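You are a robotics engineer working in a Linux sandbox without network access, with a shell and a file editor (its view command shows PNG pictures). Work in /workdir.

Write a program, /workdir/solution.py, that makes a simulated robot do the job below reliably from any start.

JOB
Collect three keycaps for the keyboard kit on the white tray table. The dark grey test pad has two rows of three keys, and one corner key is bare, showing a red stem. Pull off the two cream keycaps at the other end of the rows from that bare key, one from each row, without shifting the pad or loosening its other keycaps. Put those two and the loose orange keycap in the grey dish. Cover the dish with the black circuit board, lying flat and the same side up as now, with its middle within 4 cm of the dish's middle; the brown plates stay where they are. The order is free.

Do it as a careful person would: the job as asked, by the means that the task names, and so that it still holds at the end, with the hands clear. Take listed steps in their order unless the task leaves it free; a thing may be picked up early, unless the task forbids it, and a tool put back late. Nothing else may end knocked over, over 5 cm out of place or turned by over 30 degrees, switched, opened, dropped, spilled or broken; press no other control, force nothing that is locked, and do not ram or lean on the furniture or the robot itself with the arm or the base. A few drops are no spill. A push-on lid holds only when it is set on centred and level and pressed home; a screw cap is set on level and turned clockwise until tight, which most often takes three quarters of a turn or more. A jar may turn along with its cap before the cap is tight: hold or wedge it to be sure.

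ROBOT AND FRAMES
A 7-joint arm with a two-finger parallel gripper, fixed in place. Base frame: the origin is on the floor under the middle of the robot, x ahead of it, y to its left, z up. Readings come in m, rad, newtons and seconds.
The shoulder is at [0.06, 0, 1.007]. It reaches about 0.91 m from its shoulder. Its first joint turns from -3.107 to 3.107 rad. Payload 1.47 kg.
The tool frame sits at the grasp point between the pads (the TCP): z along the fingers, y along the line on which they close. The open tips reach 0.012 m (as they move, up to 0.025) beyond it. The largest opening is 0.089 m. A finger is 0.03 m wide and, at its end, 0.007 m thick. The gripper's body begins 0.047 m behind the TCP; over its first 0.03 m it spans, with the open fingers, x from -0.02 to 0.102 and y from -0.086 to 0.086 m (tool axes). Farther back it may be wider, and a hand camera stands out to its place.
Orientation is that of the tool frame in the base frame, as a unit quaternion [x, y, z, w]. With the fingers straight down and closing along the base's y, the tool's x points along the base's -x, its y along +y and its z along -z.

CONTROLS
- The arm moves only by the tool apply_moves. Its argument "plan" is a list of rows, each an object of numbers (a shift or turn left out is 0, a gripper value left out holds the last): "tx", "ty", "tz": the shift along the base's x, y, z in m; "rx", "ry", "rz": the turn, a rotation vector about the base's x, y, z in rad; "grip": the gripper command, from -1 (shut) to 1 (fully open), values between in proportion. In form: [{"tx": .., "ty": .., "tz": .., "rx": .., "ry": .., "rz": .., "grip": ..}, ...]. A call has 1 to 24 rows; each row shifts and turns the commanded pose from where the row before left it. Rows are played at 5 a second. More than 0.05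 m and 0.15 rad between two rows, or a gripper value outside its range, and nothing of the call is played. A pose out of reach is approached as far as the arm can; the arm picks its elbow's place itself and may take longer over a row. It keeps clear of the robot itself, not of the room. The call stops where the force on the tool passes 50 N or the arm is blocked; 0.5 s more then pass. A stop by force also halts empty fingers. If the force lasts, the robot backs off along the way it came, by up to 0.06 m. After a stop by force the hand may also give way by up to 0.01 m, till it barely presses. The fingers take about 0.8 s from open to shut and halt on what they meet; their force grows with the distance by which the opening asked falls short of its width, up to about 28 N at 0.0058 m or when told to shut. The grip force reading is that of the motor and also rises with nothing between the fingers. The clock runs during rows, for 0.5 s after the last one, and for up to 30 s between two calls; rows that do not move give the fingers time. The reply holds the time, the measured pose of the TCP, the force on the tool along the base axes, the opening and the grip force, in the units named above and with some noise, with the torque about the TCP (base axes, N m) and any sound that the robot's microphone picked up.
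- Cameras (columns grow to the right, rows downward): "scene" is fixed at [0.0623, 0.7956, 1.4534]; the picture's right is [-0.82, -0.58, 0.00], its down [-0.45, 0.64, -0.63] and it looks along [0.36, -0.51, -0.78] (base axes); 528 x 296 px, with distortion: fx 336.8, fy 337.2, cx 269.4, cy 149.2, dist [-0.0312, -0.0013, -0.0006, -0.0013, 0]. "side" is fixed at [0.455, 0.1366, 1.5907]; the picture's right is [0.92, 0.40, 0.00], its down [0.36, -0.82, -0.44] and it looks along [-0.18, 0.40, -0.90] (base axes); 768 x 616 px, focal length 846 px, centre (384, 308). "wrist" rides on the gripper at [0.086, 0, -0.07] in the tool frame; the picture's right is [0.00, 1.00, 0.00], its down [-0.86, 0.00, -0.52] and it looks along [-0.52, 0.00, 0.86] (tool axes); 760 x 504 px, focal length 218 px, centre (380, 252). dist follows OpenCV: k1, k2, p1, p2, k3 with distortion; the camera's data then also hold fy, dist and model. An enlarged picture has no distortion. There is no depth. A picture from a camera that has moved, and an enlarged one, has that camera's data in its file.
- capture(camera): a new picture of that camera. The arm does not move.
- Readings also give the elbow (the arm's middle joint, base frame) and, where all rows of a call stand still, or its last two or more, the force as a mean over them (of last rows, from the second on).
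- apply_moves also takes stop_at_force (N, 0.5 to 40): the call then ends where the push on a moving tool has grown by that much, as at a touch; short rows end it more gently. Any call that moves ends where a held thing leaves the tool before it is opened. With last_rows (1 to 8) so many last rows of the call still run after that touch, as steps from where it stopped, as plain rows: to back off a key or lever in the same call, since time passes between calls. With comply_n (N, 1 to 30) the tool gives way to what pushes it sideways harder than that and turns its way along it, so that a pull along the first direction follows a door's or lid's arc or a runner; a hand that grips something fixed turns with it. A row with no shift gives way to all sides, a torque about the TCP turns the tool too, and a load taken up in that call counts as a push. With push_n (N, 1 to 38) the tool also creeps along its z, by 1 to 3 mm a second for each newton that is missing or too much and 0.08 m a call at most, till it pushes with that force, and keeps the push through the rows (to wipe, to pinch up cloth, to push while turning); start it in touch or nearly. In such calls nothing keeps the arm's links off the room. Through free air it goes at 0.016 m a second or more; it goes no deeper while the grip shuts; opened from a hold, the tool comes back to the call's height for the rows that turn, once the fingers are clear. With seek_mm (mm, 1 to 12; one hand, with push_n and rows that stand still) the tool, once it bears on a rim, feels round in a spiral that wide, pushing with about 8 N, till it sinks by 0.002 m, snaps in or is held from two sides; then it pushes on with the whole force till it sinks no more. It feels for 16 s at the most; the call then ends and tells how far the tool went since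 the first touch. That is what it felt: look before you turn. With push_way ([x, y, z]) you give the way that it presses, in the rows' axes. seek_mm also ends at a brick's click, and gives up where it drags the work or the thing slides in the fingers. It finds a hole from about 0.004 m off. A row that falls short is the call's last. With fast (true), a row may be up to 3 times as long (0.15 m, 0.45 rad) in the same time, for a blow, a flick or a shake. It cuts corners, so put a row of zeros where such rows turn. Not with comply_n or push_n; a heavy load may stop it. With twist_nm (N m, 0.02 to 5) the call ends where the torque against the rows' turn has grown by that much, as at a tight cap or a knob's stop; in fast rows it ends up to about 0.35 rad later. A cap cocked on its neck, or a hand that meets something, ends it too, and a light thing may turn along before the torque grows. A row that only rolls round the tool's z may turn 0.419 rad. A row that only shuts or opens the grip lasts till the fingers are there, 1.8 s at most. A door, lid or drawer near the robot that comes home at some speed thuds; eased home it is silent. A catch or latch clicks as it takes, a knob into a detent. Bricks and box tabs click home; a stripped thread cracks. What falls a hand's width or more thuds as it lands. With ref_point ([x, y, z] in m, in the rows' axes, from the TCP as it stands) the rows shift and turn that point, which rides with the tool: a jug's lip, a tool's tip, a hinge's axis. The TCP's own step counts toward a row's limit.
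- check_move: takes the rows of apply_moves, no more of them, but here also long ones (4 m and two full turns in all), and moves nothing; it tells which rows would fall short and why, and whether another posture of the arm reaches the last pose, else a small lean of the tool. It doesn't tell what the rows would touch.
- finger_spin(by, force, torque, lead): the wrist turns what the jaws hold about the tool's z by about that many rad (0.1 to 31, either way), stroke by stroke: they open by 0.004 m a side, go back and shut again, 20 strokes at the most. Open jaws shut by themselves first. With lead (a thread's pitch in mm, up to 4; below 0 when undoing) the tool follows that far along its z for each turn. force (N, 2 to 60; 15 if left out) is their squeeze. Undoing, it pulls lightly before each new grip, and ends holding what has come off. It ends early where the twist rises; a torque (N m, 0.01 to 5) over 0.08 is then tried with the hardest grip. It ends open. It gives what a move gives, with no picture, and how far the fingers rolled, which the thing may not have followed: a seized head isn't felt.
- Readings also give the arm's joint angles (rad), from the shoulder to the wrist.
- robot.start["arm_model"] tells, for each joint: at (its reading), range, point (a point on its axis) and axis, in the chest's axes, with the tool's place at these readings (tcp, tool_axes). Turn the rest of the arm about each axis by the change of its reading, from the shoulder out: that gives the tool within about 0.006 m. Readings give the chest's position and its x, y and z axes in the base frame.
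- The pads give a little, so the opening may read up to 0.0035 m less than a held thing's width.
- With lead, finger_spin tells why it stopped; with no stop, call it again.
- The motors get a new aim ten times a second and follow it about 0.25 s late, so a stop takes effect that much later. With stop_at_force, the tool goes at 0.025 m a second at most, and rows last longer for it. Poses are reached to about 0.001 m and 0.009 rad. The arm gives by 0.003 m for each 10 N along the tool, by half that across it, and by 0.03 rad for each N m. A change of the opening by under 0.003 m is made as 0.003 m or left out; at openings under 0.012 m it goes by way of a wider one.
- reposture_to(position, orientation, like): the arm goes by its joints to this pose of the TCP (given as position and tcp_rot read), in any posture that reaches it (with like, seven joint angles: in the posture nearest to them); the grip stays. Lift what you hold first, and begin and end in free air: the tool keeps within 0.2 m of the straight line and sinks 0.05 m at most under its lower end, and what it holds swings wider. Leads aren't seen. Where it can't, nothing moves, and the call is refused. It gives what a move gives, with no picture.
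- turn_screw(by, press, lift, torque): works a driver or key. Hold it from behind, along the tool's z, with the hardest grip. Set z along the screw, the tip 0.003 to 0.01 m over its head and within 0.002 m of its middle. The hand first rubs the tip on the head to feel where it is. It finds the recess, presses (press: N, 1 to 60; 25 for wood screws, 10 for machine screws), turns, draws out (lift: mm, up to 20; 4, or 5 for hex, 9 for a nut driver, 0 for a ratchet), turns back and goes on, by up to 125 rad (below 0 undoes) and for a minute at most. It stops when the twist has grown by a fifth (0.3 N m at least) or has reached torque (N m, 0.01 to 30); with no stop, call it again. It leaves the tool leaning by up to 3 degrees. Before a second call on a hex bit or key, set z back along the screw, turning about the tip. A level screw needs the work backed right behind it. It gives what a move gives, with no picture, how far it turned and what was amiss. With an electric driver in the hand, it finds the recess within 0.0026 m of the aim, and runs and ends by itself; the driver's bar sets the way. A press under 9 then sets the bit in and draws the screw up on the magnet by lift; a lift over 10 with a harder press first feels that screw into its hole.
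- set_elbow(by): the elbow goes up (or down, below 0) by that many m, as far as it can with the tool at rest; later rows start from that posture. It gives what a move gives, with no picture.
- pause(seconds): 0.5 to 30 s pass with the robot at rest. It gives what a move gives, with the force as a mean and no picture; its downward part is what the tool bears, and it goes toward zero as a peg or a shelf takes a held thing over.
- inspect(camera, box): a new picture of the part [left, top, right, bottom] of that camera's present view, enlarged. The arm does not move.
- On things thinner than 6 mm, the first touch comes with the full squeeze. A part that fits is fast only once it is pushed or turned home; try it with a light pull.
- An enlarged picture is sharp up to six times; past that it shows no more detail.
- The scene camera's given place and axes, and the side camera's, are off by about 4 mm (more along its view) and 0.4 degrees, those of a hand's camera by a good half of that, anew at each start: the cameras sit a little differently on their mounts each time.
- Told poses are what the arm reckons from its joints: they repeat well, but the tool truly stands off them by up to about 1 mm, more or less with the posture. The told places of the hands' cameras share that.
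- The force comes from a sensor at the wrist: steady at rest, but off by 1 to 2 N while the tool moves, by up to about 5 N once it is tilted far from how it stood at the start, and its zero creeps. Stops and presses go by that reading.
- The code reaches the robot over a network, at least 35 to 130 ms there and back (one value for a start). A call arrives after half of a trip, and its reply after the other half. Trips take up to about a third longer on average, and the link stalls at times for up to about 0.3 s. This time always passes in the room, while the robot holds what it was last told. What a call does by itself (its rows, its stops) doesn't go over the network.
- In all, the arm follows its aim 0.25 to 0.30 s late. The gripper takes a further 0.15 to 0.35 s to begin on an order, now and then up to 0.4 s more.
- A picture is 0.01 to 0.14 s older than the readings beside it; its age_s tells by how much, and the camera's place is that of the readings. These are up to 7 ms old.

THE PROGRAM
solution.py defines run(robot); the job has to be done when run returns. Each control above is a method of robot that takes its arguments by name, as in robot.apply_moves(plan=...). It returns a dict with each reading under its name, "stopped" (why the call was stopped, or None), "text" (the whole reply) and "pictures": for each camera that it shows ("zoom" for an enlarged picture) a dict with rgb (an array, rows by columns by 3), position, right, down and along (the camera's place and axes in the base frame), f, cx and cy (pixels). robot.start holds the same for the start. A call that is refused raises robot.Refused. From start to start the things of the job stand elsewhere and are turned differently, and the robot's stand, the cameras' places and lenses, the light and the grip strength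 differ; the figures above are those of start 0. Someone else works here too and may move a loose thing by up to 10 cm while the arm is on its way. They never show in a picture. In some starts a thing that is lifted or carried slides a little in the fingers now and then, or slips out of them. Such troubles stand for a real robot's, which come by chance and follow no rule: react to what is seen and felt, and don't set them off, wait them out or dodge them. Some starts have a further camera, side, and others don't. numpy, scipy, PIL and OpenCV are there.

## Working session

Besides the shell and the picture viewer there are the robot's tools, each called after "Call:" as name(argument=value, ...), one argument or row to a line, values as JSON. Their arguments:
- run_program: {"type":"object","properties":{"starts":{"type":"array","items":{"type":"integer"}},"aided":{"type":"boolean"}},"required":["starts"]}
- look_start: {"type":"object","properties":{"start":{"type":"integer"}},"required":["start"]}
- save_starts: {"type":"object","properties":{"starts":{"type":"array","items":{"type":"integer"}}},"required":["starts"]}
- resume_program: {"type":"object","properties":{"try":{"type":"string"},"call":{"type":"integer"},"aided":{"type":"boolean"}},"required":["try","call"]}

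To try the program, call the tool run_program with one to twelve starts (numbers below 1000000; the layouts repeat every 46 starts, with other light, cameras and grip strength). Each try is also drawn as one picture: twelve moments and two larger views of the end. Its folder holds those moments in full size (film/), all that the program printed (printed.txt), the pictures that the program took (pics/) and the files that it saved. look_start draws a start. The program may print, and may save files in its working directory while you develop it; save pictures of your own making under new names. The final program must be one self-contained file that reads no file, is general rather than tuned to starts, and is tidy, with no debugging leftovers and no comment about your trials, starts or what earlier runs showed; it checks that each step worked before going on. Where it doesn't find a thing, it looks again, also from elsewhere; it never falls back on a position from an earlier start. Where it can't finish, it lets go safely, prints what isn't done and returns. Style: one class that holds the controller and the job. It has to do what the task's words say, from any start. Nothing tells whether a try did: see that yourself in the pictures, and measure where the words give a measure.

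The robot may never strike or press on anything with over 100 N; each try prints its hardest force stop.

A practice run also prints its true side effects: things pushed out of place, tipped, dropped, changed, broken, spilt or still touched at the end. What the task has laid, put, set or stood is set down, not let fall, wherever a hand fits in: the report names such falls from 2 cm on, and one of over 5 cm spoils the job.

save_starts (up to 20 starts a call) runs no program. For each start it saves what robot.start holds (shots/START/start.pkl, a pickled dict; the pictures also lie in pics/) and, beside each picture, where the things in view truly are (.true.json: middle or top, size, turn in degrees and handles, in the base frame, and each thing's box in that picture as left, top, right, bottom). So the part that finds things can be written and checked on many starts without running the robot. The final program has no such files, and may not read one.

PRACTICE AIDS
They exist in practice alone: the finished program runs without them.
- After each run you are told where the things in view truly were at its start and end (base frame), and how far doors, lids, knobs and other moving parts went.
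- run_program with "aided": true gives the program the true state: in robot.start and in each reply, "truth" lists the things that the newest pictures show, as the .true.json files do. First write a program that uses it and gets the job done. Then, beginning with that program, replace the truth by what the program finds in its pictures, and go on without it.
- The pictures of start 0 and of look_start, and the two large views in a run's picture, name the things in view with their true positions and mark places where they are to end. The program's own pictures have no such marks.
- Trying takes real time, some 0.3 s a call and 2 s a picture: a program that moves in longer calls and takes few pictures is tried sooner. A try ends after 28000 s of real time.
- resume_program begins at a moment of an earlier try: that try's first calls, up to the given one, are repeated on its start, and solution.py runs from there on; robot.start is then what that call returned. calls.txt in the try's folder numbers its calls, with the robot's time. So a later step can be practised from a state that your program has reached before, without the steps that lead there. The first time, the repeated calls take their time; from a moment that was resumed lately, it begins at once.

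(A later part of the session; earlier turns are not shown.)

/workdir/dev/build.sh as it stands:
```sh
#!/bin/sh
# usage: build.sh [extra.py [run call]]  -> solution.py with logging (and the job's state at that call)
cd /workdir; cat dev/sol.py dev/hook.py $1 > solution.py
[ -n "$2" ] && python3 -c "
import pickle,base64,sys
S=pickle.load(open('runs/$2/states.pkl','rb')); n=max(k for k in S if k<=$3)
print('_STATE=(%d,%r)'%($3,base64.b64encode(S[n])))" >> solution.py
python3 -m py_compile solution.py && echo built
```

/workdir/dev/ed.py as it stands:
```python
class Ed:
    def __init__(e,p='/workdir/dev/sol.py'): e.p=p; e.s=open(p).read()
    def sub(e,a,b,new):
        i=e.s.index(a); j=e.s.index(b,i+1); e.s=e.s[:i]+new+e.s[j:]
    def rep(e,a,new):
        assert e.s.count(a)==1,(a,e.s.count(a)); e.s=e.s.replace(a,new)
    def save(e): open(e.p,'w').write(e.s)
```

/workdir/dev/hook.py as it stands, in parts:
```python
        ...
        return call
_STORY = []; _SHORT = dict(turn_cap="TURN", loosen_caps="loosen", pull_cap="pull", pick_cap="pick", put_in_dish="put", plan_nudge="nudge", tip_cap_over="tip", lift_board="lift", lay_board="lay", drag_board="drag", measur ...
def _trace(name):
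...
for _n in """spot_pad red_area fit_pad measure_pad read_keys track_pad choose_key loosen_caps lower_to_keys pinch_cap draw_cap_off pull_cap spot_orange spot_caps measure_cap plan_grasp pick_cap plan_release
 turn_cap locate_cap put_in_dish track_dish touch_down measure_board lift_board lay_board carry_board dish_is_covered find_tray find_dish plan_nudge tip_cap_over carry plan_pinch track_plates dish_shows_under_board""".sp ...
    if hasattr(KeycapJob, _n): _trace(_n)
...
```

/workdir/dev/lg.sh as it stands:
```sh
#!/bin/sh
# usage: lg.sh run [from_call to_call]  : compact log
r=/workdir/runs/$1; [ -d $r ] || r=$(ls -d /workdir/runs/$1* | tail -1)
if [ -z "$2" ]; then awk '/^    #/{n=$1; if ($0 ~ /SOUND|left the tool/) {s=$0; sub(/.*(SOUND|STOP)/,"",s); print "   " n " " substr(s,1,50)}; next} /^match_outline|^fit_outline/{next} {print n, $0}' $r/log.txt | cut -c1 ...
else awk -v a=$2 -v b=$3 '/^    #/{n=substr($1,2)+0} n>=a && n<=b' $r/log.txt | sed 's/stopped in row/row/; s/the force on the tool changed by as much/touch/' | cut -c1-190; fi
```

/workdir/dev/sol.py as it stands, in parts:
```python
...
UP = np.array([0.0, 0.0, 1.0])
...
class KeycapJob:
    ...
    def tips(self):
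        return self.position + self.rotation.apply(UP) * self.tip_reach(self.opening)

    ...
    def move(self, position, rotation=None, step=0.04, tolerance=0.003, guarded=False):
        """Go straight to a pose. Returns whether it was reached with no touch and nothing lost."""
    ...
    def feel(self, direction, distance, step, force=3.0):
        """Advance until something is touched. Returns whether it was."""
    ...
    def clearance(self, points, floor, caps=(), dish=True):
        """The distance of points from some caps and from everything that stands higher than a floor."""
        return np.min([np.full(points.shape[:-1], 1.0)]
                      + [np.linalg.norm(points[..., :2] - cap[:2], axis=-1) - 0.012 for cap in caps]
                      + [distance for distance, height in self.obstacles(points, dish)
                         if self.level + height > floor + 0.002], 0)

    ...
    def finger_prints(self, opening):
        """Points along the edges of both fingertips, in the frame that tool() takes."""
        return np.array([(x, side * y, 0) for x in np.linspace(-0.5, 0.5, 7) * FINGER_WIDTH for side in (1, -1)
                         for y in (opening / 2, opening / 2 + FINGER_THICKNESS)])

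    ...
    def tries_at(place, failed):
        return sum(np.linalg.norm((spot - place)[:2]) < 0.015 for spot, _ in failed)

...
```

```bash
cd /workdir; for r in 086_start215 086_start31 086_start77; do echo == $r; n=$(awk '/^    #/{n=substr($1,2)} /^plan_grasp/{print n; exit}' runs/$r/log.txt); sh dev/lg.sh $r $n $((n+42)) | grep -v "^track_dish\|^measure_cap\|capture\|inspect" | cut -c1-150; done; grep -n "50 N\|passed" runs/086_start31/log.txt | cut -c1-250
```

```text
== 086_start215
locate_cap -> ([0.4255, 0.3733, 0.7446],A(50.0,tilt 0.0))
plan_grasp -> ([0.4273, 0.3832, 0.7446],A(-100.0,tilt 0.0),0.0326)
    #118 apply2 t175 p[0.3704, 0.3775, 0.8249] F[-0.1, -0.3, 0.1] M[0.06, -0.01, 0.02] w0.0599 g0 j7 0.57
    #119 apply12 t178 p[0.4276, 0.3835, 0.8246] F[0.2, -0.5, -0.1] M[0.08, 0.02, 0.01] w0.0599 g0 j7 -0.81
    #120 apply2 t178 p[0.427, 0.3831, 0.8111] F[0.2, -0.5, 0.0] M[0.09, 0.02, 0.03] w0.0599 g0 j7 -0.82
    #122 apply2 t180 p[0.4269, 0.3831, 0.8112] F[0.12, -0.46, -0.04] M[0.06, 0.02, 0.02] w0.0318 g0 j7 -0.82
    #123 apply4 t182 p[0.4278, 0.3832, 0.7873] F[0.1, -0.4, -0.1] M[0.05, 0.02, 0.02] w0.0318 g0 j7 -0.85
    #124 apply2 t183 p[0.4266, 0.3833, 0.7873] F[0.3, -0.5, -0.4] M[0.07, 0.03, 0.02] w0.0318 g0 j7 -0.86
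    #125 apply10 t185 p[0.4266, 0.3833, 0.7677] F[0.4, -0.6, -0.3] M[0.1, 0.05, 0.03] w0.0318 g0 j7 -0.88
    #126 apply16 t187 p[0.427, 0.3833, 0.765] F[0.2, -0.4, 0.4] M[0.04, 0.03, 0.04] w0.0318 g0 j7 -0.88 STOP row 7: touch a
touch_down -> 0.0004
    #127 apply1 t188 p[0.4267, 0.3834, 0.7668] F[0.3, -0.6, -0.1] M[0.09, 0.03, 0.02] w0.0318 g0 j7 -0.88
    #128 apply2 t190 p[0.4268, 0.3834, 0.7668] F[0.1, -0.43, -0.16] M[0.07, 0.0, 0.02] w0.0233 g0 j7 -0.88
    #129 apply2 t191 p[0.4268, 0.3834, 0.7668] F[0.1, -0.4, -0.13] M[0.07, 0.02, 0.02] w0.0226 g18 j7 -0.88
    #130 apply8 t193 p[0.4438, 0.394, 0.7675] F[0.1, -0.4, -0.2] M[0.06, 0.0, 0.03] w0.0226 g17 j7 -0.44
      TRUTH orange keycap ([0.437, 0.385, 0.746], 20.0, 0)
    #131 apply2 t195 p[0.4438, 0.3939, 0.7675] F[-0.02, -0.42, -0.29] M[0.08, 0.01, 0.03] w0.0285 g0 j7 -0.44
      TRUTH orange keycap ([0.437, 0.385, 0.744], 22.0, 0)
    #132 apply5 t196 p[0.4432, 0.3937, 0.7973] F[-0.1, -0.5, -0.4] M[0.09, 0.0, 0.01] w0.0285 g0 j7 -0.41
turn_cap -> True
pick_cap -> False
    #133 apply2 t197 p[0.4436, 0.3941, 0.8254] F[0.0, -0.5, -0.5] M[0.06, 0.01, 0.02] w0.0285 g0 j7 -0.39
    #134 apply2 t199 p[0.4437, 0.394, 0.8253] F[-0.09, -0.61, -0.43] M[0.12, -0.02, 0.03] w0.0603 g0 j7 -0.39
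    #135 apply4 t200 p[0.4216, 0.4711, 0.8481] F[-0.2, -0.6, -0.2] M[0.1, -0.03, 0.01] w0.0603 g0 j7 -0.24
spot_caps -> ((0.9865,[0.4749, 0.5385, 0.7486],A(5.0,tilt 0.0)),(0.9744,[0.4779, 0.4965, 0.7486],A(0.0,tilt 0.0)))
find_dish -> True
    #137 apply8 t205 p[0.436, 0.4724, 0.9797] F[0.1, -0.4, -0.3] M[0.06, 0.02, 0.02] w0.0603 g0 j7 0.66
spot_orange -> [0.4418, 0.3918, 0.7461]
    #139 apply6 t207 p[0.3817, 0.392, 0.8253] F[0.2, -0.5, -0.3] M[0.08, 0.03, 0.02] w0.0603 g0 j7 0.56
    #140 apply2 t208 p[0.3821, 0.3912, 0.8162] F[0.0, -0.7, -0.4] M[0.08, -0.01, 0.03] w0.0603 g0 j7 0.55
locate_cap -> ([0.4373, 0.3863, 0.7446],A(20.0,tilt 0.0))
plan_grasp -> ([0.4373, 0.3863, 0.7446],A(110.0,tilt 0.0),0.0260)
    #142 apply2 t210 p[0.3819, 0.3914, 0.8256] F[0.1, -0.5, -0.3] M[0.08, 0.02, 0.03] w0.0603 g0 j7 0.56
    #143 apply10 t212 p[0.4374, 0.3863, 0.8243] F[-0.2, -0.4, -0.2] M[0.08, -0.02, 0.03] w0.0603 g0 j7 1.55
    #144 apply2 t213 p[0.4371, 0.3865, 0.8105] F[0.1, -0.4, -0.4] M[0.07, 0.02, 0.02] w0.0603 g0 j7 1.54
    #146 apply2 t215 p[0.4374, 0.3862, 0.8106] F[0.04, -0.44, -0.42] M[0.08, 0.04, 0.03] w0.0263 g0 j7 1.54
    #147 apply4 t217 p[0.4379, 0.3863, 0.788] F[-0.1, -0.5, -0.4] M[0.06, -0.01, 0.02] w0.0263 g0 j7 1.52
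    #148 apply2 t218 p[0.4364, 0.3866, 0.788] F[0.1, -0.4, -0.3] M[0.05, 0.02, 0.02] w0.0263 g0 j7 1.53
    #149 apply10 t220 p[0.4365, 0.3867, 0.7687] F[0.1, -0.5, 0.1] M[0.07, 0.02, 0.02] w0.0263 g0 j7 1.51
    #150 apply16 t223 p[0.4364, 0.3867, 0.7651] F[0.0, -0.5, 0.3] M[0.08, 0.02, 0.02] w0.0263 g0 j7 1.51 STOP row 10: touch 
touch_down -> 0.0002
    #151 apply1 t224 p[0.4365, 0.3866, 0.7674] F[0.1, -0.7, -0.5] M[0.09, 0.02, 0.03] w0.0263 g0 j7 1.51
    #152 apply2 t225 p[0.4366, 0.3866, 0.7676] F[0.01, -0.48, -0.48] M[0.06, -0.04, 0.01] w0.0170 g0 j7 1.51
    #153 apply2 t226 p[0.4366, 0.3866, 0.7676] F[0.03, -0.46, -0.43] M[0.06, -0.03, 0.02] w0.0159 g16 j7 1.51
    #154 apply2 t227 p[0.4366, 0.3866, 0.7676] F[0.07, -0.43, -0.45] M[0.11, -0.05, 0.02] w0.0159 g17 j7 1.51
    #155 apply6 t229 p[0.4371, 0.3864, 0.8054] F[0.0, -0.5, -0.2] M[0.08, 0.0, 0.01] w0.0159 g17 j7 1.55
      TRUTH orange keycap ([0.437, 0.385, 0.783], 20.0, 1)
pick_cap -> True
plan_release -> ([0.4379, 0.5362, 0.7581],A(-177.0,tilt 0.0))
    #156 apply11 t233 p[0.4372, 0.5361, 0.805] F[0.3, -0.6, -0.4] M[0.1, 0.04, 0.01] w0.0159 g18 j7 0.63
      TRUTH orange keycap ([0.438, 0.536, 0.782], 93.0, 0)
carry -> True
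    #158 apply14 t236 p[0.4378, 0.5361, 0.7777] F[0.0, -0.1, -0.6] M[0.02, -0.01, 0.01] w0.0159 g17 j7 0.62
      TRUTH orange keycap ([0.439, 0.536, 0.755], 93.0, 0)
    #159 apply24 t240 p[0.4378, 0.5361, 0.7715] F[0.1, -0.5, 0.4] M[0.05, 0.02, 0.01] w0.0159 g16 j7 0.62 STOP row 15: touch 
      TRUTH orange keycap ([0.439, 0.536, 0.749], 93.0, 0)
touch_down -> 0.0025
== 086_start31
locate_cap -> ([0.4253, 0.3719, 0.7451],A(50.0,tilt 0.0))
plan_grasp -> ([0.4271, 0.3817, 0.7451],A(-100.0,tilt 0.0),0.0326)
    #122 apply2 t179 p[0.3675, 0.3795, 0.8259] F[-0.1, 0.1, -0.5] M[-0.02, -0.01, -0.01] w0.0603 g0 j7 0.58
    #123 apply11 t182 p[0.4276, 0.382, 0.8257] F[0.2, 0.1, -0.1] M[-0.03, 0.02, 0.0] w0.0603 g0 j7 -0.82
    #124 apply2 t183 p[0.4272, 0.3817, 0.811] F[-0.1, 0.1, 0.0] M[-0.02, -0.01, -0.01] w0.0603 g0 j7 -0.83
    #126 apply2 t185 p[0.4272, 0.3817, 0.8111] F[-0.09, 0.13, -0.03] M[-0.01, 0.01, -0.01] w0.0325 g0 j7 -0.83
    #127 apply4 t187 p[0.4275, 0.3815, 0.7877] F[-0.2, 0.2, 0.2] M[-0.02, -0.02, -0.01] w0.0325 g0 j7 -0.85
    #128 apply10 t189 p[0.4274, 0.3817, 0.7682] F[0.0, 0.1, 0.2] M[-0.02, 0.02, -0.01] w0.0325 g0 j7 -0.87
    #129 apply16 t192 p[0.4273, 0.3817, 0.7652] F[-0.1, -0.1, 0.3] M[0.0, 0.04, -0.01] w0.0325 g0 j7 -0.87 STOP row 10: touch 
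touch_down -> 138e-6
    #130 apply1 t193 p[0.4276, 0.3816, 0.7673] F[0.4, -0.1, -0.2] M[0.01, 0.07, -0.01] w0.0325 g0 j7 -0.87
    #131 apply2 t194 p[0.4276, 0.3816, 0.7673] F[0.26, -0.09, -0.16] M[0.04, 0.05, -0.01] w0.0232 g0 j7 -0.87
    #132 apply2 t195 p[0.4275, 0.3816, 0.7674] F[0.26, -0.09, -0.16] M[0.01, 0.05, -0.01] w0.0220 g17 j7 -0.87
    #133 apply6 t196 p[0.426, 0.3838, 0.7679] F[0.1, -0.2, 0.0] M[0.05, 0.02, 0.0] w0.0159 g0 j7 -0.79 STOP row 3: the force on the tool passed its li
      TRUTH orange keycap ([0.425, 0.381, 0.744], 75.0, 0)
    #134 apply2 t197 p[0.4262, 0.3838, 0.7688] F[0.1, 0.02, -0.12] M[0.01, 0.03, -0.01] w0.0275 g0 j7 -0.79
    #135 apply5 t199 p[0.4262, 0.3837, 0.7984] F[-0.1, -0.1, -0.1] M[0.02, -0.02, -0.01] w0.0275 g0 j7 -0.75
turn_cap -> True
pick_cap -> False
    #136 apply2 t200 p[0.4263, 0.3839, 0.8257] F[0.1, 0.0, 0.0] M[0.0, 0.01, -0.02] w0.0275 g0 j7 -0.72
    #137 apply2 t202 p[0.4264, 0.3839, 0.8256] F[-0.01, 0.03, 0.11] M[-0.01, 0.02, -0.02] w0.0597 g0 j7 -0.72
    #138 apply4 t203 p[0.4399, 0.4614, 0.8492] F[-0.1, 0.0, -0.3] M[0.0, 0.01, -0.01] w0.0597 g0 j7 -0.65
spot_caps -> ((1.0085,[0.4765, 0.4966, 0.7491],A(5.0,tilt 0.0)),(0.9418,[0.4735, 0.5356, 0.7491],A(5.0,tilt 0.0)))
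find_dish -> True
    #140 apply11 t209 p[0.4329, 0.4726, 0.9797] F[-0.2, 0.0, -0.2] M[0.0, -0.01, -0.01] w0.0597 g0 j7 0.66
spot_orange -> [0.4267, 0.3877, 0.7466]
    #142 apply6 t211 p[0.3666, 0.3871, 0.8255] F[0.0, -0.1, 0.0] M[0.02, 0.02, -0.01] w0.0597 g0 j7 0.61
    #143 apply2 t212 p[0.367, 0.3873, 0.8168] F[-0.1, -0.2, -0.1] M[0.03, 0.0, 0.0] w0.0597 g0 j7 0.59
locate_cap -> ([0.4257, 0.3802, 0.7451],A(75.0,tilt 0.0))
plan_grasp -> ([0.4277, 0.3879, 0.7451],A(-105.0,tilt 0.0),0.0260)
    #145 apply2 t213 p[0.3671, 0.3871, 0.826] F[0.0, 0.1, -0.2] M[-0.01, -0.01, -0.01] w0.0597 g0 j7 0.60
    #146 apply11 t216 p[0.4277, 0.3883, 0.8254] F[0.0, 0.0, 0.1] M[0.0, 0.01, -0.01] w0.0597 g0 j7 -0.72
    #147 apply2 t217 p[0.4274, 0.388, 0.8109] F[-0.1, 0.1, 0.1] M[-0.02, -0.01, -0.01] w0.0597 g0 j7 -0.72
    #149 apply2 t219 p[0.4274, 0.388, 0.811] F[-0.22, -0.01, -0.07] M[-0.01, -0.03, -0.01] w0.0255 g0 j7 -0.72
    #150 apply4 t221 p[0.4274, 0.3882, 0.7878] F[-0.1, 0.0, 0.4] M[-0.01, 0.01, -0.01] w0.0255 g0 j7 -0.74
    #151 apply10 t223 p[0.4277, 0.3881, 0.7707] F[-0.2, 0.1, -0.1] M[-0.01, -0.02, -0.01] w0.0255 g0 j7 -0.78
    #152 apply16 t226 p[0.4278, 0.3881, 0.7655] F[-0.1, 0.3, 0.2] M[-0.02, -0.01, -0.01] w0.0255 g0 j7 -0.79 STOP row 10: touch 
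touch_down -> 86e-6
    #153 apply1 t227 p[0.4277, 0.3877, 0.7676] F[0.1, 0.0, -0.2] M[0.01, 0.03, 0.0] w0.0255 g0 j7 -0.78
    #154 apply2 t228 p[0.4277, 0.3877, 0.7676] F[0.08, 0.11, -0.19] M[-0.02, 0.02, -0.01] w0.0168 g0 j7 -0.78
    #155 apply2 t229 p[0.4277, 0.3877, 0.7676] F[0.07, 0.11, -0.16] M[-0.03, 0.02, -0.01] w0.0159 g16 j7 -0.78
    #156 apply2 t230 p[0.4277, 0.3878, 0.7677] F[0.1, 0.1, -0.21] M[-0.03, 0.02, 0.0] w0.0159 g17 j7 -0.78
    #157 apply6 t232 p[0.4278, 0.3884, 0.807] F[0.2, 0.0, 0.2] M[0.0, 0.04, -0.01] w0.0159 g17 j7 -0.74
      TRUTH orange keycap ([0.426, 0.382, 0.784], 75.0, 0)
pick_cap -> True
plan_release -> ([0.4395, 0.5049, 0.7586],A(-177.0,tilt 0.0))
    #158 apply11 t235 p[0.4401, 0.5039, 0.8057] F[0.0, 0.0, 0.0] M[0.01, 0.01, 0.0] w0.0159 g17 j7 0.56
      TRUTH orange keycap ([0.433, 0.503, 0.782], 3.0, 1)
carry -> True
    #160 apply15 t239 p[0.4398, 0.504, 0.7771] F[0.1, 0.1, -0.1] M[-0.02, 0.02, -0.01] w0.0159 g17 j7 0.53
      TRUTH orange keycap ([0.432, 0.503, 0.754], 3.0, 1)
    #161 apply24 t242 p[0.4398, 0.5039, 0.7718] F[-0.1, 0.2, 0.6] M[-0.02, -0.01, 0.0] w0.0159 g17 j7 0.53 STOP row 13: touch 
      TRUTH orange keycap ([0.433, 0.503, 0.749], 3.0, 1)
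touch_down -> 0.0023
    #162 apply2 t244 p[0.4399, 0.5039, 0.7718] F[-0.07, 0.27, 0.06] M[-0.04, -0.01, -0.01] w0.0223 g0 j7 0.54
    #163 apply5 t245 p[0.4399, 0.5041, 0.8019] F[-0.1, 0.1, 0.0] M[-0.02, 0.0, -0.01] w0.0223 g0 j7 0.56
put_in_dish -> True
== 086_start77
locate_cap -> ([0.4241, 0.3729, 0.7443],A(50.0,tilt 0.0))
plan_grasp -> ([0.4259, 0.3828, 0.7443],A(-100.0,tilt 0.0),0.0326)
    #119 apply2 t190 p[0.3676, 0.3771, 0.8253] F[0.6, -0.2, 0.3] M[0.03, 0.1, 0.01] w0.0603 g0 j7 0.60
    #120 apply11 t193 p[0.4262, 0.383, 0.825] F[0.1, 0.0, 0.0] M[0.01, 0.02, 0.0] w0.0603 g0 j7 -0.78
    #121 apply2 t194 p[0.4249, 0.3831, 0.8096] F[0.1, 0.3, 0.0] M[-0.01, 0.04, 0.02] w0.0603 g0 j7 -0.81
      TRUTH orange keycap ([0.374, 0.393, 0.744], 46.0, 0)
pick_cap -> False
    #123 apply2 t195 p[0.4252, 0.3825, 0.8249] F[0.6, -0.2, 0.2] M[0.04, 0.08, 0.0] w0.0603 g0 j7 -0.80
    #124 apply4 t197 p[0.4444, 0.4605, 0.8479] F[0.5, -0.1, 0.3] M[0.03, 0.07, 0.0] w0.0603 g0 j7 -0.72
spot_caps -> ((1.0101,[0.4599, 0.4927, 0.7483],A(5.0,tilt 0.0)),(0.9908,[0.4764, 0.5317, 0.7483],A(5.0,tilt 0.0)))
find_dish -> True
    #126 apply11 t203 p[0.4342, 0.4723, 0.9802] F[0.2, -0.2, 0.3] M[0.03, 0.03, 0.0] w0.0603 g0 j7 0.67
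spot_orange -> [0.3782, 0.3959, 0.7458]
    #128 apply7 t205 p[0.3185, 0.3959, 0.8249] F[0.2, -0.3, 0.2] M[0.05, 0.04, 0.01] w0.0603 g0 j7 0.74
    #129 apply2 t206 p[0.319, 0.3957, 0.8153] F[0.4, -0.2, 0.3] M[0.03, 0.06, 0.01] w0.0603 g0 j7 0.72
locate_cap -> ([0.3737, 0.3929, 0.7443],A(45.0,tilt 0.0))
plan_grasp -> ([0.3737, 0.3929, 0.7443],A(135.0,tilt 0.0),0.0260)
    #131 apply2 t208 p[0.3185, 0.3957, 0.8245] F[0.7, 0.0, 0.6] M[0.01, 0.1, 0.0] w0.0603 g0 j7 0.74
    #132 apply7 t210 p[0.3739, 0.3933, 0.8248] F[0.0, -0.2, 0.5] M[0.03, 0.0, 0.01] w0.0603 g0 j7 1.32
    #133 apply2 t211 p[0.3737, 0.3921, 0.8101] F[0.1, 0.6, 0.6] M[-0.08, 0.03, 0.01] w0.0603 g0 j7 1.29
    #135 apply2 t213 p[0.3736, 0.3922, 0.8103] F[0.23, 0.1, 0.47] M[-0.02, 0.03, 0.01] w0.0265 g0 j7 1.31
    #136 apply4 t215 p[0.3729, 0.3924, 0.7869] F[0.5, 0.0, 0.3] M[0.0, 0.07, 0.0] w0.0265 g0 j7 1.25
    #137 apply10 t218 p[0.3732, 0.3924, 0.7694] F[0.4, -0.5, 0.3] M[0.08, 0.06, 0.0] w0.0265 g0 j7 1.23
    #138 apply16 t220 p[0.3731, 0.3927, 0.7651] F[0.5, -0.3, 0.5] M[0.02, 0.08, 0.0] w0.0265 g0 j7 1.22 STOP row 9: touch a
touch_down -> 0.0005
    #139 apply1 t221 p[0.373, 0.3922, 0.7673] F[0.5, -0.1, 0.1] M[0.02, 0.09, 0.0] w0.0265 g0 j7 1.23
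    #140 apply2 t223 p[0.3729, 0.3922, 0.7673] F[0.42, -0.16, 0.13] M[0.03, 0.09, 0.0] w0.0172 g0 j7 1.23
    #141 apply2 t224 p[0.373, 0.3922, 0.7674] F[0.42, -0.09, 0.25] M[-0.01, 0.05, 0.0] w0.0161 g18 j7 1.23
    #142 apply2 t225 p[0.3729, 0.3922, 0.7673] F[0.38, -0.08, 0.29] M[0.0, 0.07, 0.0] w0.0161 g17 j7 1.23
    #143 apply6 t227 p[0.3732, 0.3924, 0.8054] F[0.3, -0.3, -0.1] M[0.04, 0.06, 0.01] w0.0161 g17 j7 1.28
      TRUTH orange keycap ([0.373, 0.392, 0.783], 45.0, 0)
pick_cap -> True
plan_release -> ([0.4389, 0.5306, 0.7578],A(-175.0,tilt 0.0))
    #144 apply8 t230 p[0.4388, 0.5304, 0.805] F[0.1, -0.6, 0.4] M[0.08, 0.03, 0.01] w0.0161 g17 j7 0.60
      TRUTH orange keycap ([0.439, 0.53, 0.782], 95.0, 0)
carry -> True
    #146 apply15 t234 p[0.4384, 0.5304, 0.7767] F[-0.1, -0.1, 0.6] M[0.02, -0.01, 0.0] w0.0161 g17 j7 0.59
      TRUTH orange keycap ([0.438, 0.53, 0.754], 95.0, 0)
    #147 apply24 t237 p[0.4386, 0.5307, 0.7711] F[0.8, 0.3, 1.0] M[-0.04, 0.11, 0.01] w0.0161 g17 j7 0.59 STOP row 14: touch 
      TRUTH orange keycap ([0.439, 0.53, 0.749], 95.0, 0)
touch_down -> 0.0024
    #148 apply2 t239 p[0.4386, 0.5307, 0.7711] F[0.78, 0.25, 0.42] M[-0.07, 0.1, 0.01] w0.0237 g0 j7 0.59
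    #149 apply5 t240 p[0.4385, 0.5305, 0.8009] F[0.3, 0.2, 0.4] M[-0.03, 0.05, 0.0] w0.0237 g0 j7 0.60
put_in_dish -> True
    #150 apply2 t242 p[0.4392, 0.5305, 0.8255] F[0.3, -0.1, 0.1] M[0.02, 0.04, 0.01] w0.0237 g0 j7 0.61
    #151 apply2 t243 p[0.4392, 0.5305, 0.8254] F[0.33, -0.08, 0.13] M[0.04, 0.05, 0.01] w0.0603 g0 j7 0.61
    #152 apply3 t245 p[0.3983, 0.5087, 0.8471] F[0.4, -0.1, 1.0] M[0.02, 0.07, 0.0] w0.0603 g0 j7 0.64
spot_caps -> ((1.0516,[0.4389, 0.5302, 0.7483],A(5.0,tilt 0.0)),(1.0460,[0.4614, 0.4927, 0.7483],A(5.0,tilt 0.0)),(0.9106,[0.4764, 0.5317, 0.7483],A(5
find_dish -> True
    #154 apply12 t251 p[0.3755, 0.4966, 0.8673] F[0.2, -0.3, 0.4] M[0.04, 0.03, 0.0] w0.0603 g0 j7 -0.74
    #156 apply3 t252 p[0.2959, 0.4932, 0.8665] F[0.1, -0.5, 0.5] M[0.08, 0.01, 0.0] w0.0603 g0 j7 -0.60
measure_board -> (view,([0.3352, 0.5167, 0.7473],A(92.6,tilt 0.7)))
plan_pinch -> (0.0030,0.0760,-0.0349,0.0029)
    #158 apply3 t255 p[0.3355, 0.5197, 0.8245] F[1.1, -0.2, 0.4] M[0.02, 0.16, 0.0] w0.0603 g0 j7 -0.68
    #159 apply2 t256 p[0.3342, 0.5194, 0.7934] F[0.2, 0.2, 0.6] M[-0.04, 0.03, 0.01] w0.0603 g0 j7 -0.68
233:    #133 apply6 t196 p[0.426, 0.3838, 0.7679] F[0.1, -0.2, 0.0] M[0.05, 0.02, 0.0] w0.0159 g0 j7 -0.79 STOP stopped in row 3: the force on the tool passed its limit at 
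```

```bash
cd /workdir/dev; cp sol_v14.py sol.py; cat > e15.py <<'EOF'
from ed import Ed
e=Ed()
e.rep('''    def pick_cap(self, near, failed):
''','''    def square_cap(self, axes):
        """Push a skew cap along with one open finger, which turns it flush. Returns whether there was room."""
        prints = self.tips + self.finger_prints(self.opening) @ axes.T
        steps = np.arange(0.002, 0.0161, 0.002)

        def run_out(way):
            rooms = self.clearance(prints + steps[:, None, None] * way, self.tips[2] - 0.001).min(1)
            return 0.002 * np.cumprod(rooms > 0.001).sum(), rooms[-1]

        way = max((axes[:, 1], -axes[:, 1]), key=run_out)
        distance = run_out(way)[0]
        if distance < 0.009:
            return False
        self.feel(way, distance, 0.002)
        self.move(self.position + 0.03 * UP - 0.003 * way, step=0.01)
        return True

    def pick_cap(self, near, failed):
''')
e.rep('''        # A skew cap is squeezed outward as it turns; short steps keep it from striking a wall beside it.
''','''        # A cap that is squeezed across its corners may shoot out.
        if (np.abs(axes[:, 1] @ cap[1]).max() < np.cos(np.radians(18)) and self.tries_at(place, failed) < 3
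                and self.square_cap(axes)):
            return False
        # A skew cap is squeezed outward as it turns; short steps keep it from striking a wall beside it.
''')
e.save()
EOF
python3 e15.py; sed -i 's/turn_cap="TURN"/square_cap="SQUARE"/; s/ turn_cap locate_cap/ square_cap locate_cap/' hook.py; cd ..; sh dev/build.sh; awk 'length>120' dev/sol.py
```

```text
built
```

Call:
run_program(
  starts=[215,31,123,204,54,214],
  aided=true,
)

```text
start 215: the program ran to its end; ended at 346 s after 234 calls; force stops 0; side effects: none; picture: runs/087_start215/film.png
truly, at the start (base frame, m): keycap four middle [0.551, 0.415, 0.765], turned 0.0 degrees; test dish top [0.454, 0.514, 0.744], turned -86.0 degrees; keycap one middle [0.551, 0.434, 0.765], turned 0.0 degrees; orange keycap middle [0.425, 0.373, 0.744], turned 48.0 degrees; black circuit board middle [0.337, 0.518, 0.747], turned -90.0 degrees; grey test dish middle [0.454, 0.514, 0.749], turned -86.0 degrees; six-key test pad middle [0.57, 0.45, 0.751], turned 0.0 degrees; striped scarf middle [0.756, 0.171, 0.776]; keycap five middle [0.57, 0.415, 0.765], turned 0.0 degrees
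truly, at the end (base frame, m): keycap four middle [0.477, 0.496, 0.748], turned 3.0 degrees; test dish top [0.455, 0.514, 0.744], turned -86.0 degrees; keycap one middle [0.472, 0.536, 0.748], turned 3.0 degrees; orange keycap middle [0.43, 0.504, 0.748], turned 2.0 degrees; black circuit board middle [0.47, 0.519, 0.759], turned -90.0 degrees; grey test dish middle [0.455, 0.514, 0.749], turned -86.0 degrees; six-key test pad middle [0.569, 0.452, 0.751], turned -1.0 degrees; brown stepped plate middle [0.339, 0.518, 0.744], turned -90.0 degrees; brown stepped plate middle [0.339, 0.518, 0.741], turned -90.0 degrees; test key one middle [0.55, 0.436, 0.762], slid to -0.0 (shut 0.0, open 0.004); test key four middle [0.549, 0.417, 0.762], slid to -0.0 (shut 0.0, open 0.004); keycap two middle [0.569, 0.436, 0.765], turned -1.0 degrees; six-key test pad cord middle [0.58, 0.536, 0.767]; keycap five middle [0.569, 0.417, 0.765], turned -1.0 degrees; keycap three middle [0.588, 0.436, 0.765], turned -1.0 degrees; six-key test pad plug middle [0.57, 0.6, 0.761], turned 0.0 degrees
truly, parts that move: test key six slides from 0 (shut) to 4 (open) mm: -0 at the start, -0 to -0 on the way, -0 at the end; test key four slides from 0 (shut) to 4 (open) mm: -0 at the start, -0 to -0 on the way, -0 at the end; test key one slides from 0 (shut) to 4 (open) mm: -0 at the start, -0 to -0 on the way, -0 at the end
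Done.
pad+ loosen pull+ put+ pull+ put+ SQUARE+ pick- SQUARE+ pick- pick+ put+ lift+ lay lift+ lay
t=346 calls=234 level=0.7401

start 31: the program ran to its end; ended at 330 s after 219 calls; force stops 0; side effects: none; picture: runs/087_start31/film.png
truly, at the start (base frame, m): keycap four middle [0.551, 0.415, 0.765], turned 0.0 degrees; test dish top [0.454, 0.514, 0.744], turned -86.0 degrees; keycap one middle [0.551, 0.434, 0.765], turned 0.0 degrees; orange keycap middle [0.425, 0.373, 0.744], turned 48.0 degrees; black circuit board middle [0.337, 0.518, 0.747], turned -90.0 degrees; grey test dish middle [0.454, 0.514, 0.749], turned -86.0 degrees; six-key test pad middle [0.57, 0.45, 0.751], turned 0.0 degrees; striped scarf middle [0.756, 0.171, 0.776]; keycap five middle [0.57, 0.415, 0.765], turned 0.0 degrees; test key six middle [0.589, 0.415, 0.762], slid to -0.0 (shut 0.0, open 0.004); keycap two middle [0.57, 0.434, 0.765], turned 0.0 degrees
truly, at the end (base frame, m): keycap four middle [0.486, 0.45, 0.748], turned 6.0 degrees; test dish top [0.459, 0.467, 0.744], turned -86.0 degrees; keycap one middle [0.477, 0.489, 0.748], turned 4.0 degrees; orange keycap middle [0.44, 0.444, 0.748], turned 4.0 degrees; black circuit board middle [0.468, 0.461, 0.759], turned -88.0 degrees; grey test dish middle [0.459, 0.467, 0.749], turned -86.0 degrees; six-key test pad middle [0.569, 0.449, 0.751], turned 0.0 degrees; test key one middle [0.55, 0.433, 0.762], slid to -0.0 (shut 0.0, open 0.004); keycap two middle [0.569, 0.433, 0.765], turned 0.0 degrees; test key four middle [0.55, 0.414, 0.762], slid to -0.0 (shut 0.0, open 0.004); keycap five middle [0.569, 0.414, 0.765], turned 0.0 degrees; keycap three middle [0.588, 0.433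, 0.765], turned 0.0 degrees; test key six middle [0.588, 0.414, 0.762], slid to -0.0 (shut 0.0, open 0.004); six-key test pad cord middle [0.579, 0.535, 0.766]; six-key test pad plug middle [0.57, 0.599, 0.761], turned -1.0 degrees; brown stepped plate middle [0.339, 0.518, 0.744], turned -90.0 degrees
truly, parts that move: test key six slides from 0 (shut) to 4 (open) mm: -0 at the start, -0 to -0 on the way, -0 at the end; test key four slides from 0 (shut) to 4 (open) mm: -0 at the start, -0 to -0 on the way, -0 at the end; test key one slides from 0 (shut) to 4 (open) mm: -0 at the start, -0 to -0 on the way, -0 at the end
Done.
pad+ loosen pull+ put+ pull+ put+ SQUARE+ pick- SQUARE+ pick- pick+ put+ lift+ lay
t=330 calls=219 level=0.7405

start 123: the program ran to its end; ended at 366 s after 236 calls; force stops 0; side effects: none; picture: runs/087_start123/film.png
truly, at the start (base frame, m): keycap four middle [0.551, 0.415, 0.765], turned 0.0 degrees; test dish top [0.454, 0.514, 0.744], turned -86.0 degrees; keycap one middle [0.551, 0.434, 0.765], turned 0.0 degrees; orange keycap middle [0.425, 0.373, 0.744], turned 48.0 degrees; black circuit board middle [0.337, 0.518, 0.747], turned -90.0 degrees; grey test dish middle [0.454, 0.514, 0.749], turned -86.0 degrees; six-key test pad middle [0.57, 0.45, 0.751], turned 0.0 degrees; striped scarf middle [0.756, 0.171, 0.776]; keycap five middle [0.57, 0.415, 0.765], turned 0.0 degrees; keycap two middle [0.57, 0.434, 0.765], turned 0.0 degrees; keycap three middle [0.589, 0.434, 0.765], turned 0.0 degrees
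truly, at the end (base frame, m): keycap four middle [0.479, 0.494, 0.748], turned 1.0 degrees; test dish top [0.455, 0.514, 0.744], turned -86.0 degrees; keycap one middle [0.477, 0.534, 0.748], turned 5.0 degrees; orange keycap middle [0.45, 0.505, 0.748], turned 93.0 degrees; black circuit board middle [0.46, 0.52, 0.759], turned -88.0 degrees; grey test dish middle [0.455, 0.514, 0.749], turned -86.0 degrees; six-key test pad middle [0.57, 0.448, 0.751], turned 0.0 degrees; six-key test pad cord middle [0.579, 0.534, 0.766]; test key one middle [0.551, 0.432, 0.762], slid to -0.0 (shut 0.0, open 0.004); keycap two middle [0.57, 0.432, 0.765], turned 0.0 degrees; test key four middle [0.551, 0.413, 0.762], slid to -0.0 (shut 0.0, open 0.004); keycap five middle [0.57, 0.413, 0.765], turned 0.0 degrees; keycap three middle [0.589, 0.432, 0.765], turned 0.0 degrees; six-key test pad plug middle [0.57, 0.599, 0.761], turned -1.0 degrees; brown stepped plate middle [0.339, 0.517, 0.744], turned -91.0 degrees; brown stepped plate middle [0.339, 0.517, 0.741], turned -91.0 degrees
truly, parts that move: test key six slides from 0 (shut) to 4 (open) mm: -0 at the start, -0 to -0 on the way, -0 at the end; test key four slides from 0 (shut) to 4 (open) mm: -0 at the start, -0 to 2 on the way, -0 at the end; test key one slides from 0 (shut) to 4 (open) mm: -0 at the start, -0 to -0 on the way, -0 at the end
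Done.
pad+ loosen pull+ put+ pull+ put+ SQUARE+ pick- SQUARE+ pick- SQUARE+ pick- pick+ put+ lift+ lay
t=366 calls=236 level=0.7399

start 204: the program ran to its end; ended at 342 s after 221 calls; force stops 0; side effects: none; picture: runs/087_start204/film.png
truly, at the start (base frame, m): keycap four middle [0.501, 0.465, 0.765], turned 0.0 degrees; test dish top [0.405, 0.55, 0.744], turned -90.0 degrees; keycap one middle [0.501, 0.484, 0.765], turned 0.0 degrees; orange keycap middle [0.345, 0.421, 0.744], turned 64.0 degrees; black circuit board middle [0.287, 0.568, 0.747], turned -90.0 degrees; grey test dish middle [0.405, 0.55, 0.749], turned -90.0 degrees; six-key test pad middle [0.52, 0.5, 0.751], turned 0.0 degrees; keycap five middle [0.52, 0.465, 0.765], turned 0.0 degrees; keycap two middle [0.52, 0.484, 0.765], turned 0.0 degrees; test key six middle [0.539, 0.465, 0.762], slid to -0.0 (shut 0.0, open 0.004); keycap three middle [0.539, 0.484, 0.765], turned 0.0 degrees; striped scarf middle [0.706, 0.221, 0.776]; brown stepped plate middle [0.286, 0.566, 0.744], turned -90.0 degrees; brown stepped plate middle [0.286, 0.566, 0.741], turned -90.0 degrees; six-key test pad cord middle [0.53, 0.585, 0.766]
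truly, at the end (base frame, m): keycap four middle [0.428, 0.567, 0.748], turned 0.0 degrees; test dish top [0.406, 0.55, 0.744], turned -90.0 degrees; keycap one middle [0.411, 0.528, 0.748], turned 0.0 degrees; orange keycap middle [0.39, 0.564, 0.748], turned 1.0 degrees; black circuit board middle [0.417, 0.554, 0.759], turned -93.0 degrees; grey test dish middle [0.406, 0.55, 0.749], turned -90.0 degrees; six-key test pad middle [0.52, 0.499, 0.751], turned 0.0 degrees; six-key test pad cord middle [0.53, 0.585, 0.766]; test key one middle [0.5, 0.483, 0.762], slid to -0.0 (shut 0.0, open 0.004); keycap two middle [0.52, 0.483, 0.765], turned 0.0 degrees; six-key test pad plug middle [0.52, 0.649, 0.761], turned 0.0 degrees; test key four middle [0.5, 0.464, 0.762], slid to -0.0 (shut 0.0, open 0.004); keycap three middle [0.539, 0.483, 0.765], turned 0.0 degrees; keycap five middle [0.519, 0.464, 0.765], turned 0.0 degrees; test key six middle [0.539, 0.464, 0.762], slid to -0.0 (shut 0.0, open 0.004); brown stepped plate middle [0.29, 0.568, 0.744], turned -90.0 degrees
truly, parts that move: test key six slides from 0 (shut) to 4 (open) mm: -0 at the start, -0 to -0 on the way, -0 at the end; test key four slides from 0 (shut) to 4 (open) mm: -0 at the start, -0 to 0.9 on the way, -0 at the end; test key one slides from 0 (shut) to 4 (open) mm: -0 at the start, -0 to -0 on the way, -0 at the end
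Done.
pad+ loosen pull+ put+ pull+ put+ SQUARE+ pick- pick+ put- pick+ put- lift+ lay
t=342 calls=221 level=0.7401

start 54: the program ran to its end; ended at 278 s after 177 calls; force stops 0; side effects: none; picture: runs/087_start54/film.png
truly, at the start (base frame, m): keycap four middle [0.507, 0.411, 0.765], turned 85.0 degrees; test dish top [0.355, 0.5, 0.744], turned -90.0 degrees; keycap one middle [0.488, 0.413, 0.765], turned 85.0 degrees; orange keycap middle [0.324, 0.374, 0.744], turned 30.0 degrees; black circuit board middle [0.237, 0.518, 0.747], turned -90.0 degrees; grey test dish middle [0.355, 0.5, 0.749], turned -90.0 degrees; six-key test pad middle [0.474, 0.433, 0.751], turned 85.0 degrees; striped scarf middle [0.656, 0.171, 0.776]; keycap two middle [0.49, 0.432, 0.765], turned 85.0 degrees; keycap five middle [0.509, 0.43, 0.765], turned 85.0 degrees; keycap three middle [0.492, 0.451, 0.765], turned 85.0 degrees; test key six middle [0.511, 0.449, 0.762], slid to -0.0 (shut 0.0, open 0.004)
truly, at the end (base frame, m): keycap four middle [0.364, 0.529, 0.748], turned 90.0 degrees; test dish top [0.356, 0.501, 0.744], turned -90.0 degrees; keycap one middle [0.364, 0.484, 0.748], turned 91.0 degrees; orange keycap middle [0.346, 0.506, 0.748], turned 90.0 degrees; black circuit board middle [0.361, 0.501, 0.759], turned -92.0 degrees; grey test dish middle [0.356, 0.501, 0.749], turned -90.0 degrees; six-key test pad middle [0.475, 0.432, 0.751], turned 85.0 degrees; six-key test pad cord middle [0.435, 0.502, 0.758]; six-key test pad plug middle [0.47, 0.6, 0.761], turned -3.0 degrees; keycap three middle [0.492, 0.45, 0.765], turned 85.0 degrees; keycap two middle [0.491, 0.431, 0.765], turned 85.0 degrees; test key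 six middle [0.511, 0.448, 0.762], slid to -0.0 (shut 0.0, open 0.004); keycap five middle [0.51, 0.429, 0.765], turned 85.0 degrees; test key one middle [0.489, 0.412, 0.762], slid to -0.0 (shut 0.0, open 0.004); test key four middle [0.508, 0.41, 0.762], slid to -0.0 (shut 0.0, open 0.004); brown stepped plate middle [0.239, 0.517, 0.744], turned -90.0 degrees
truly, parts that move: test key six slides from 0 (shut) to 4 (open) mm: -0 at the start, -0 to -0 on the way, -0 at the end; test key one slides from 0 (shut) to 4 (open) mm: -0 at the start, -0 to -0 on the way, -0 at the end; test key four slides from 0 (shut) to 4 (open) mm: -0 at the start, -0 to -0 on the way, -0 at the end
Done.
pad+ loosen pull+ put+ pull+ put+ pick+ put+ lift+ lay
t=278 calls=177 level=0.7399

start 214: the program ran to its end; ended at 375 s after 232 calls; force stops 0; side effects: none; picture: runs/087_start214/film.png
truly, at the start (base frame, m): keycap four middle [0.551, 0.415, 0.765], turned 0.0 degrees; test dish top [0.455, 0.5, 0.744], turned -90.0 degrees; keycap one middle [0.551, 0.434, 0.765], turned 0.0 degrees; orange keycap middle [0.498, 0.37, 0.745], turned 32.0 degrees; black circuit board middle [0.336, 0.518, 0.747], turned -90.0 degrees; grey test dish middle [0.455, 0.5, 0.749], turned -90.0 degrees; six-key test pad middle [0.57, 0.45, 0.751], turned 0.0 degrees; keycap five middle [0.57, 0.415, 0.765], turned 0.0 degrees; striped scarf middle [0.756, 0.171, 0.776]; test key six middle [0.589, 0.415, 0.762], slid to -0.0 (shut 0.0, open 0.004); keycap two middle [0.57, 0.434, 0.765], turned 0.0 degrees; keycap three middle [0.589, 0.434, 0.765], turned 0.0 degrees
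truly, at the end (base frame, m): keycap four middle [0.478, 0.518, 0.748], turned 0.0 degrees; test dish top [0.454, 0.5, 0.744], turned -90.0 degrees; keycap one middle [0.459, 0.48, 0.748], turned 0.0 degrees; orange keycap middle [0.439, 0.522, 0.748], turned -89.0 degrees; black circuit board middle [0.457, 0.501, 0.759], turned -92.0 degrees; grey test dish middle [0.454, 0.5, 0.749], turned -90.0 degrees; six-key test pad middle [0.57, 0.45, 0.751], turned 0.0 degrees; six-key test pad cord middle [0.579, 0.535, 0.766]; six-key test pad plug middle [0.57, 0.6, 0.761], turned -1.0 degrees; test key one middle [0.551, 0.434, 0.762], slid to -0.0 (shut 0.0, open 0.004); keycap two middle [0.57, 0.434, 0.765], turned 0.0 degrees; test key four middle [0.551, 0.415, 0.762], slid to -0.0 (shut 0.0, open 0.004); keycap three middle [0.589, 0.434, 0.765], turned 0.0 degrees; keycap five middle [0.57, 0.415, 0.765], turned 0.0 degrees; test key six middle [0.589, 0.415, 0.762], slid to -0.0 (shut 0.0, open 0.004); brown stepped plate middle [0.339, 0.517, 0.744], turned -90.0 degrees
truly, parts that move: test key six slides from 0 (shut) to 4 (open) mm: -0 at the start, -0 to -0 on the way, -0 at the end; test key four slides from 0 (shut) to 4 (open) mm: -0 at the start, -0 to -0 on the way, -0 at the end; test key one slides from 0 (shut) to 4 (open) mm: -0 at the start, -0 to -0 on the way, -0 at the end
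Done.
pad+ loosen pull+ put+ pull+ put+ SQUARE+ pick- SQUARE+ pick- SQUARE+ pick- pick+ put+ lift+ lay
t=375 calls=232 level=0.7403
```

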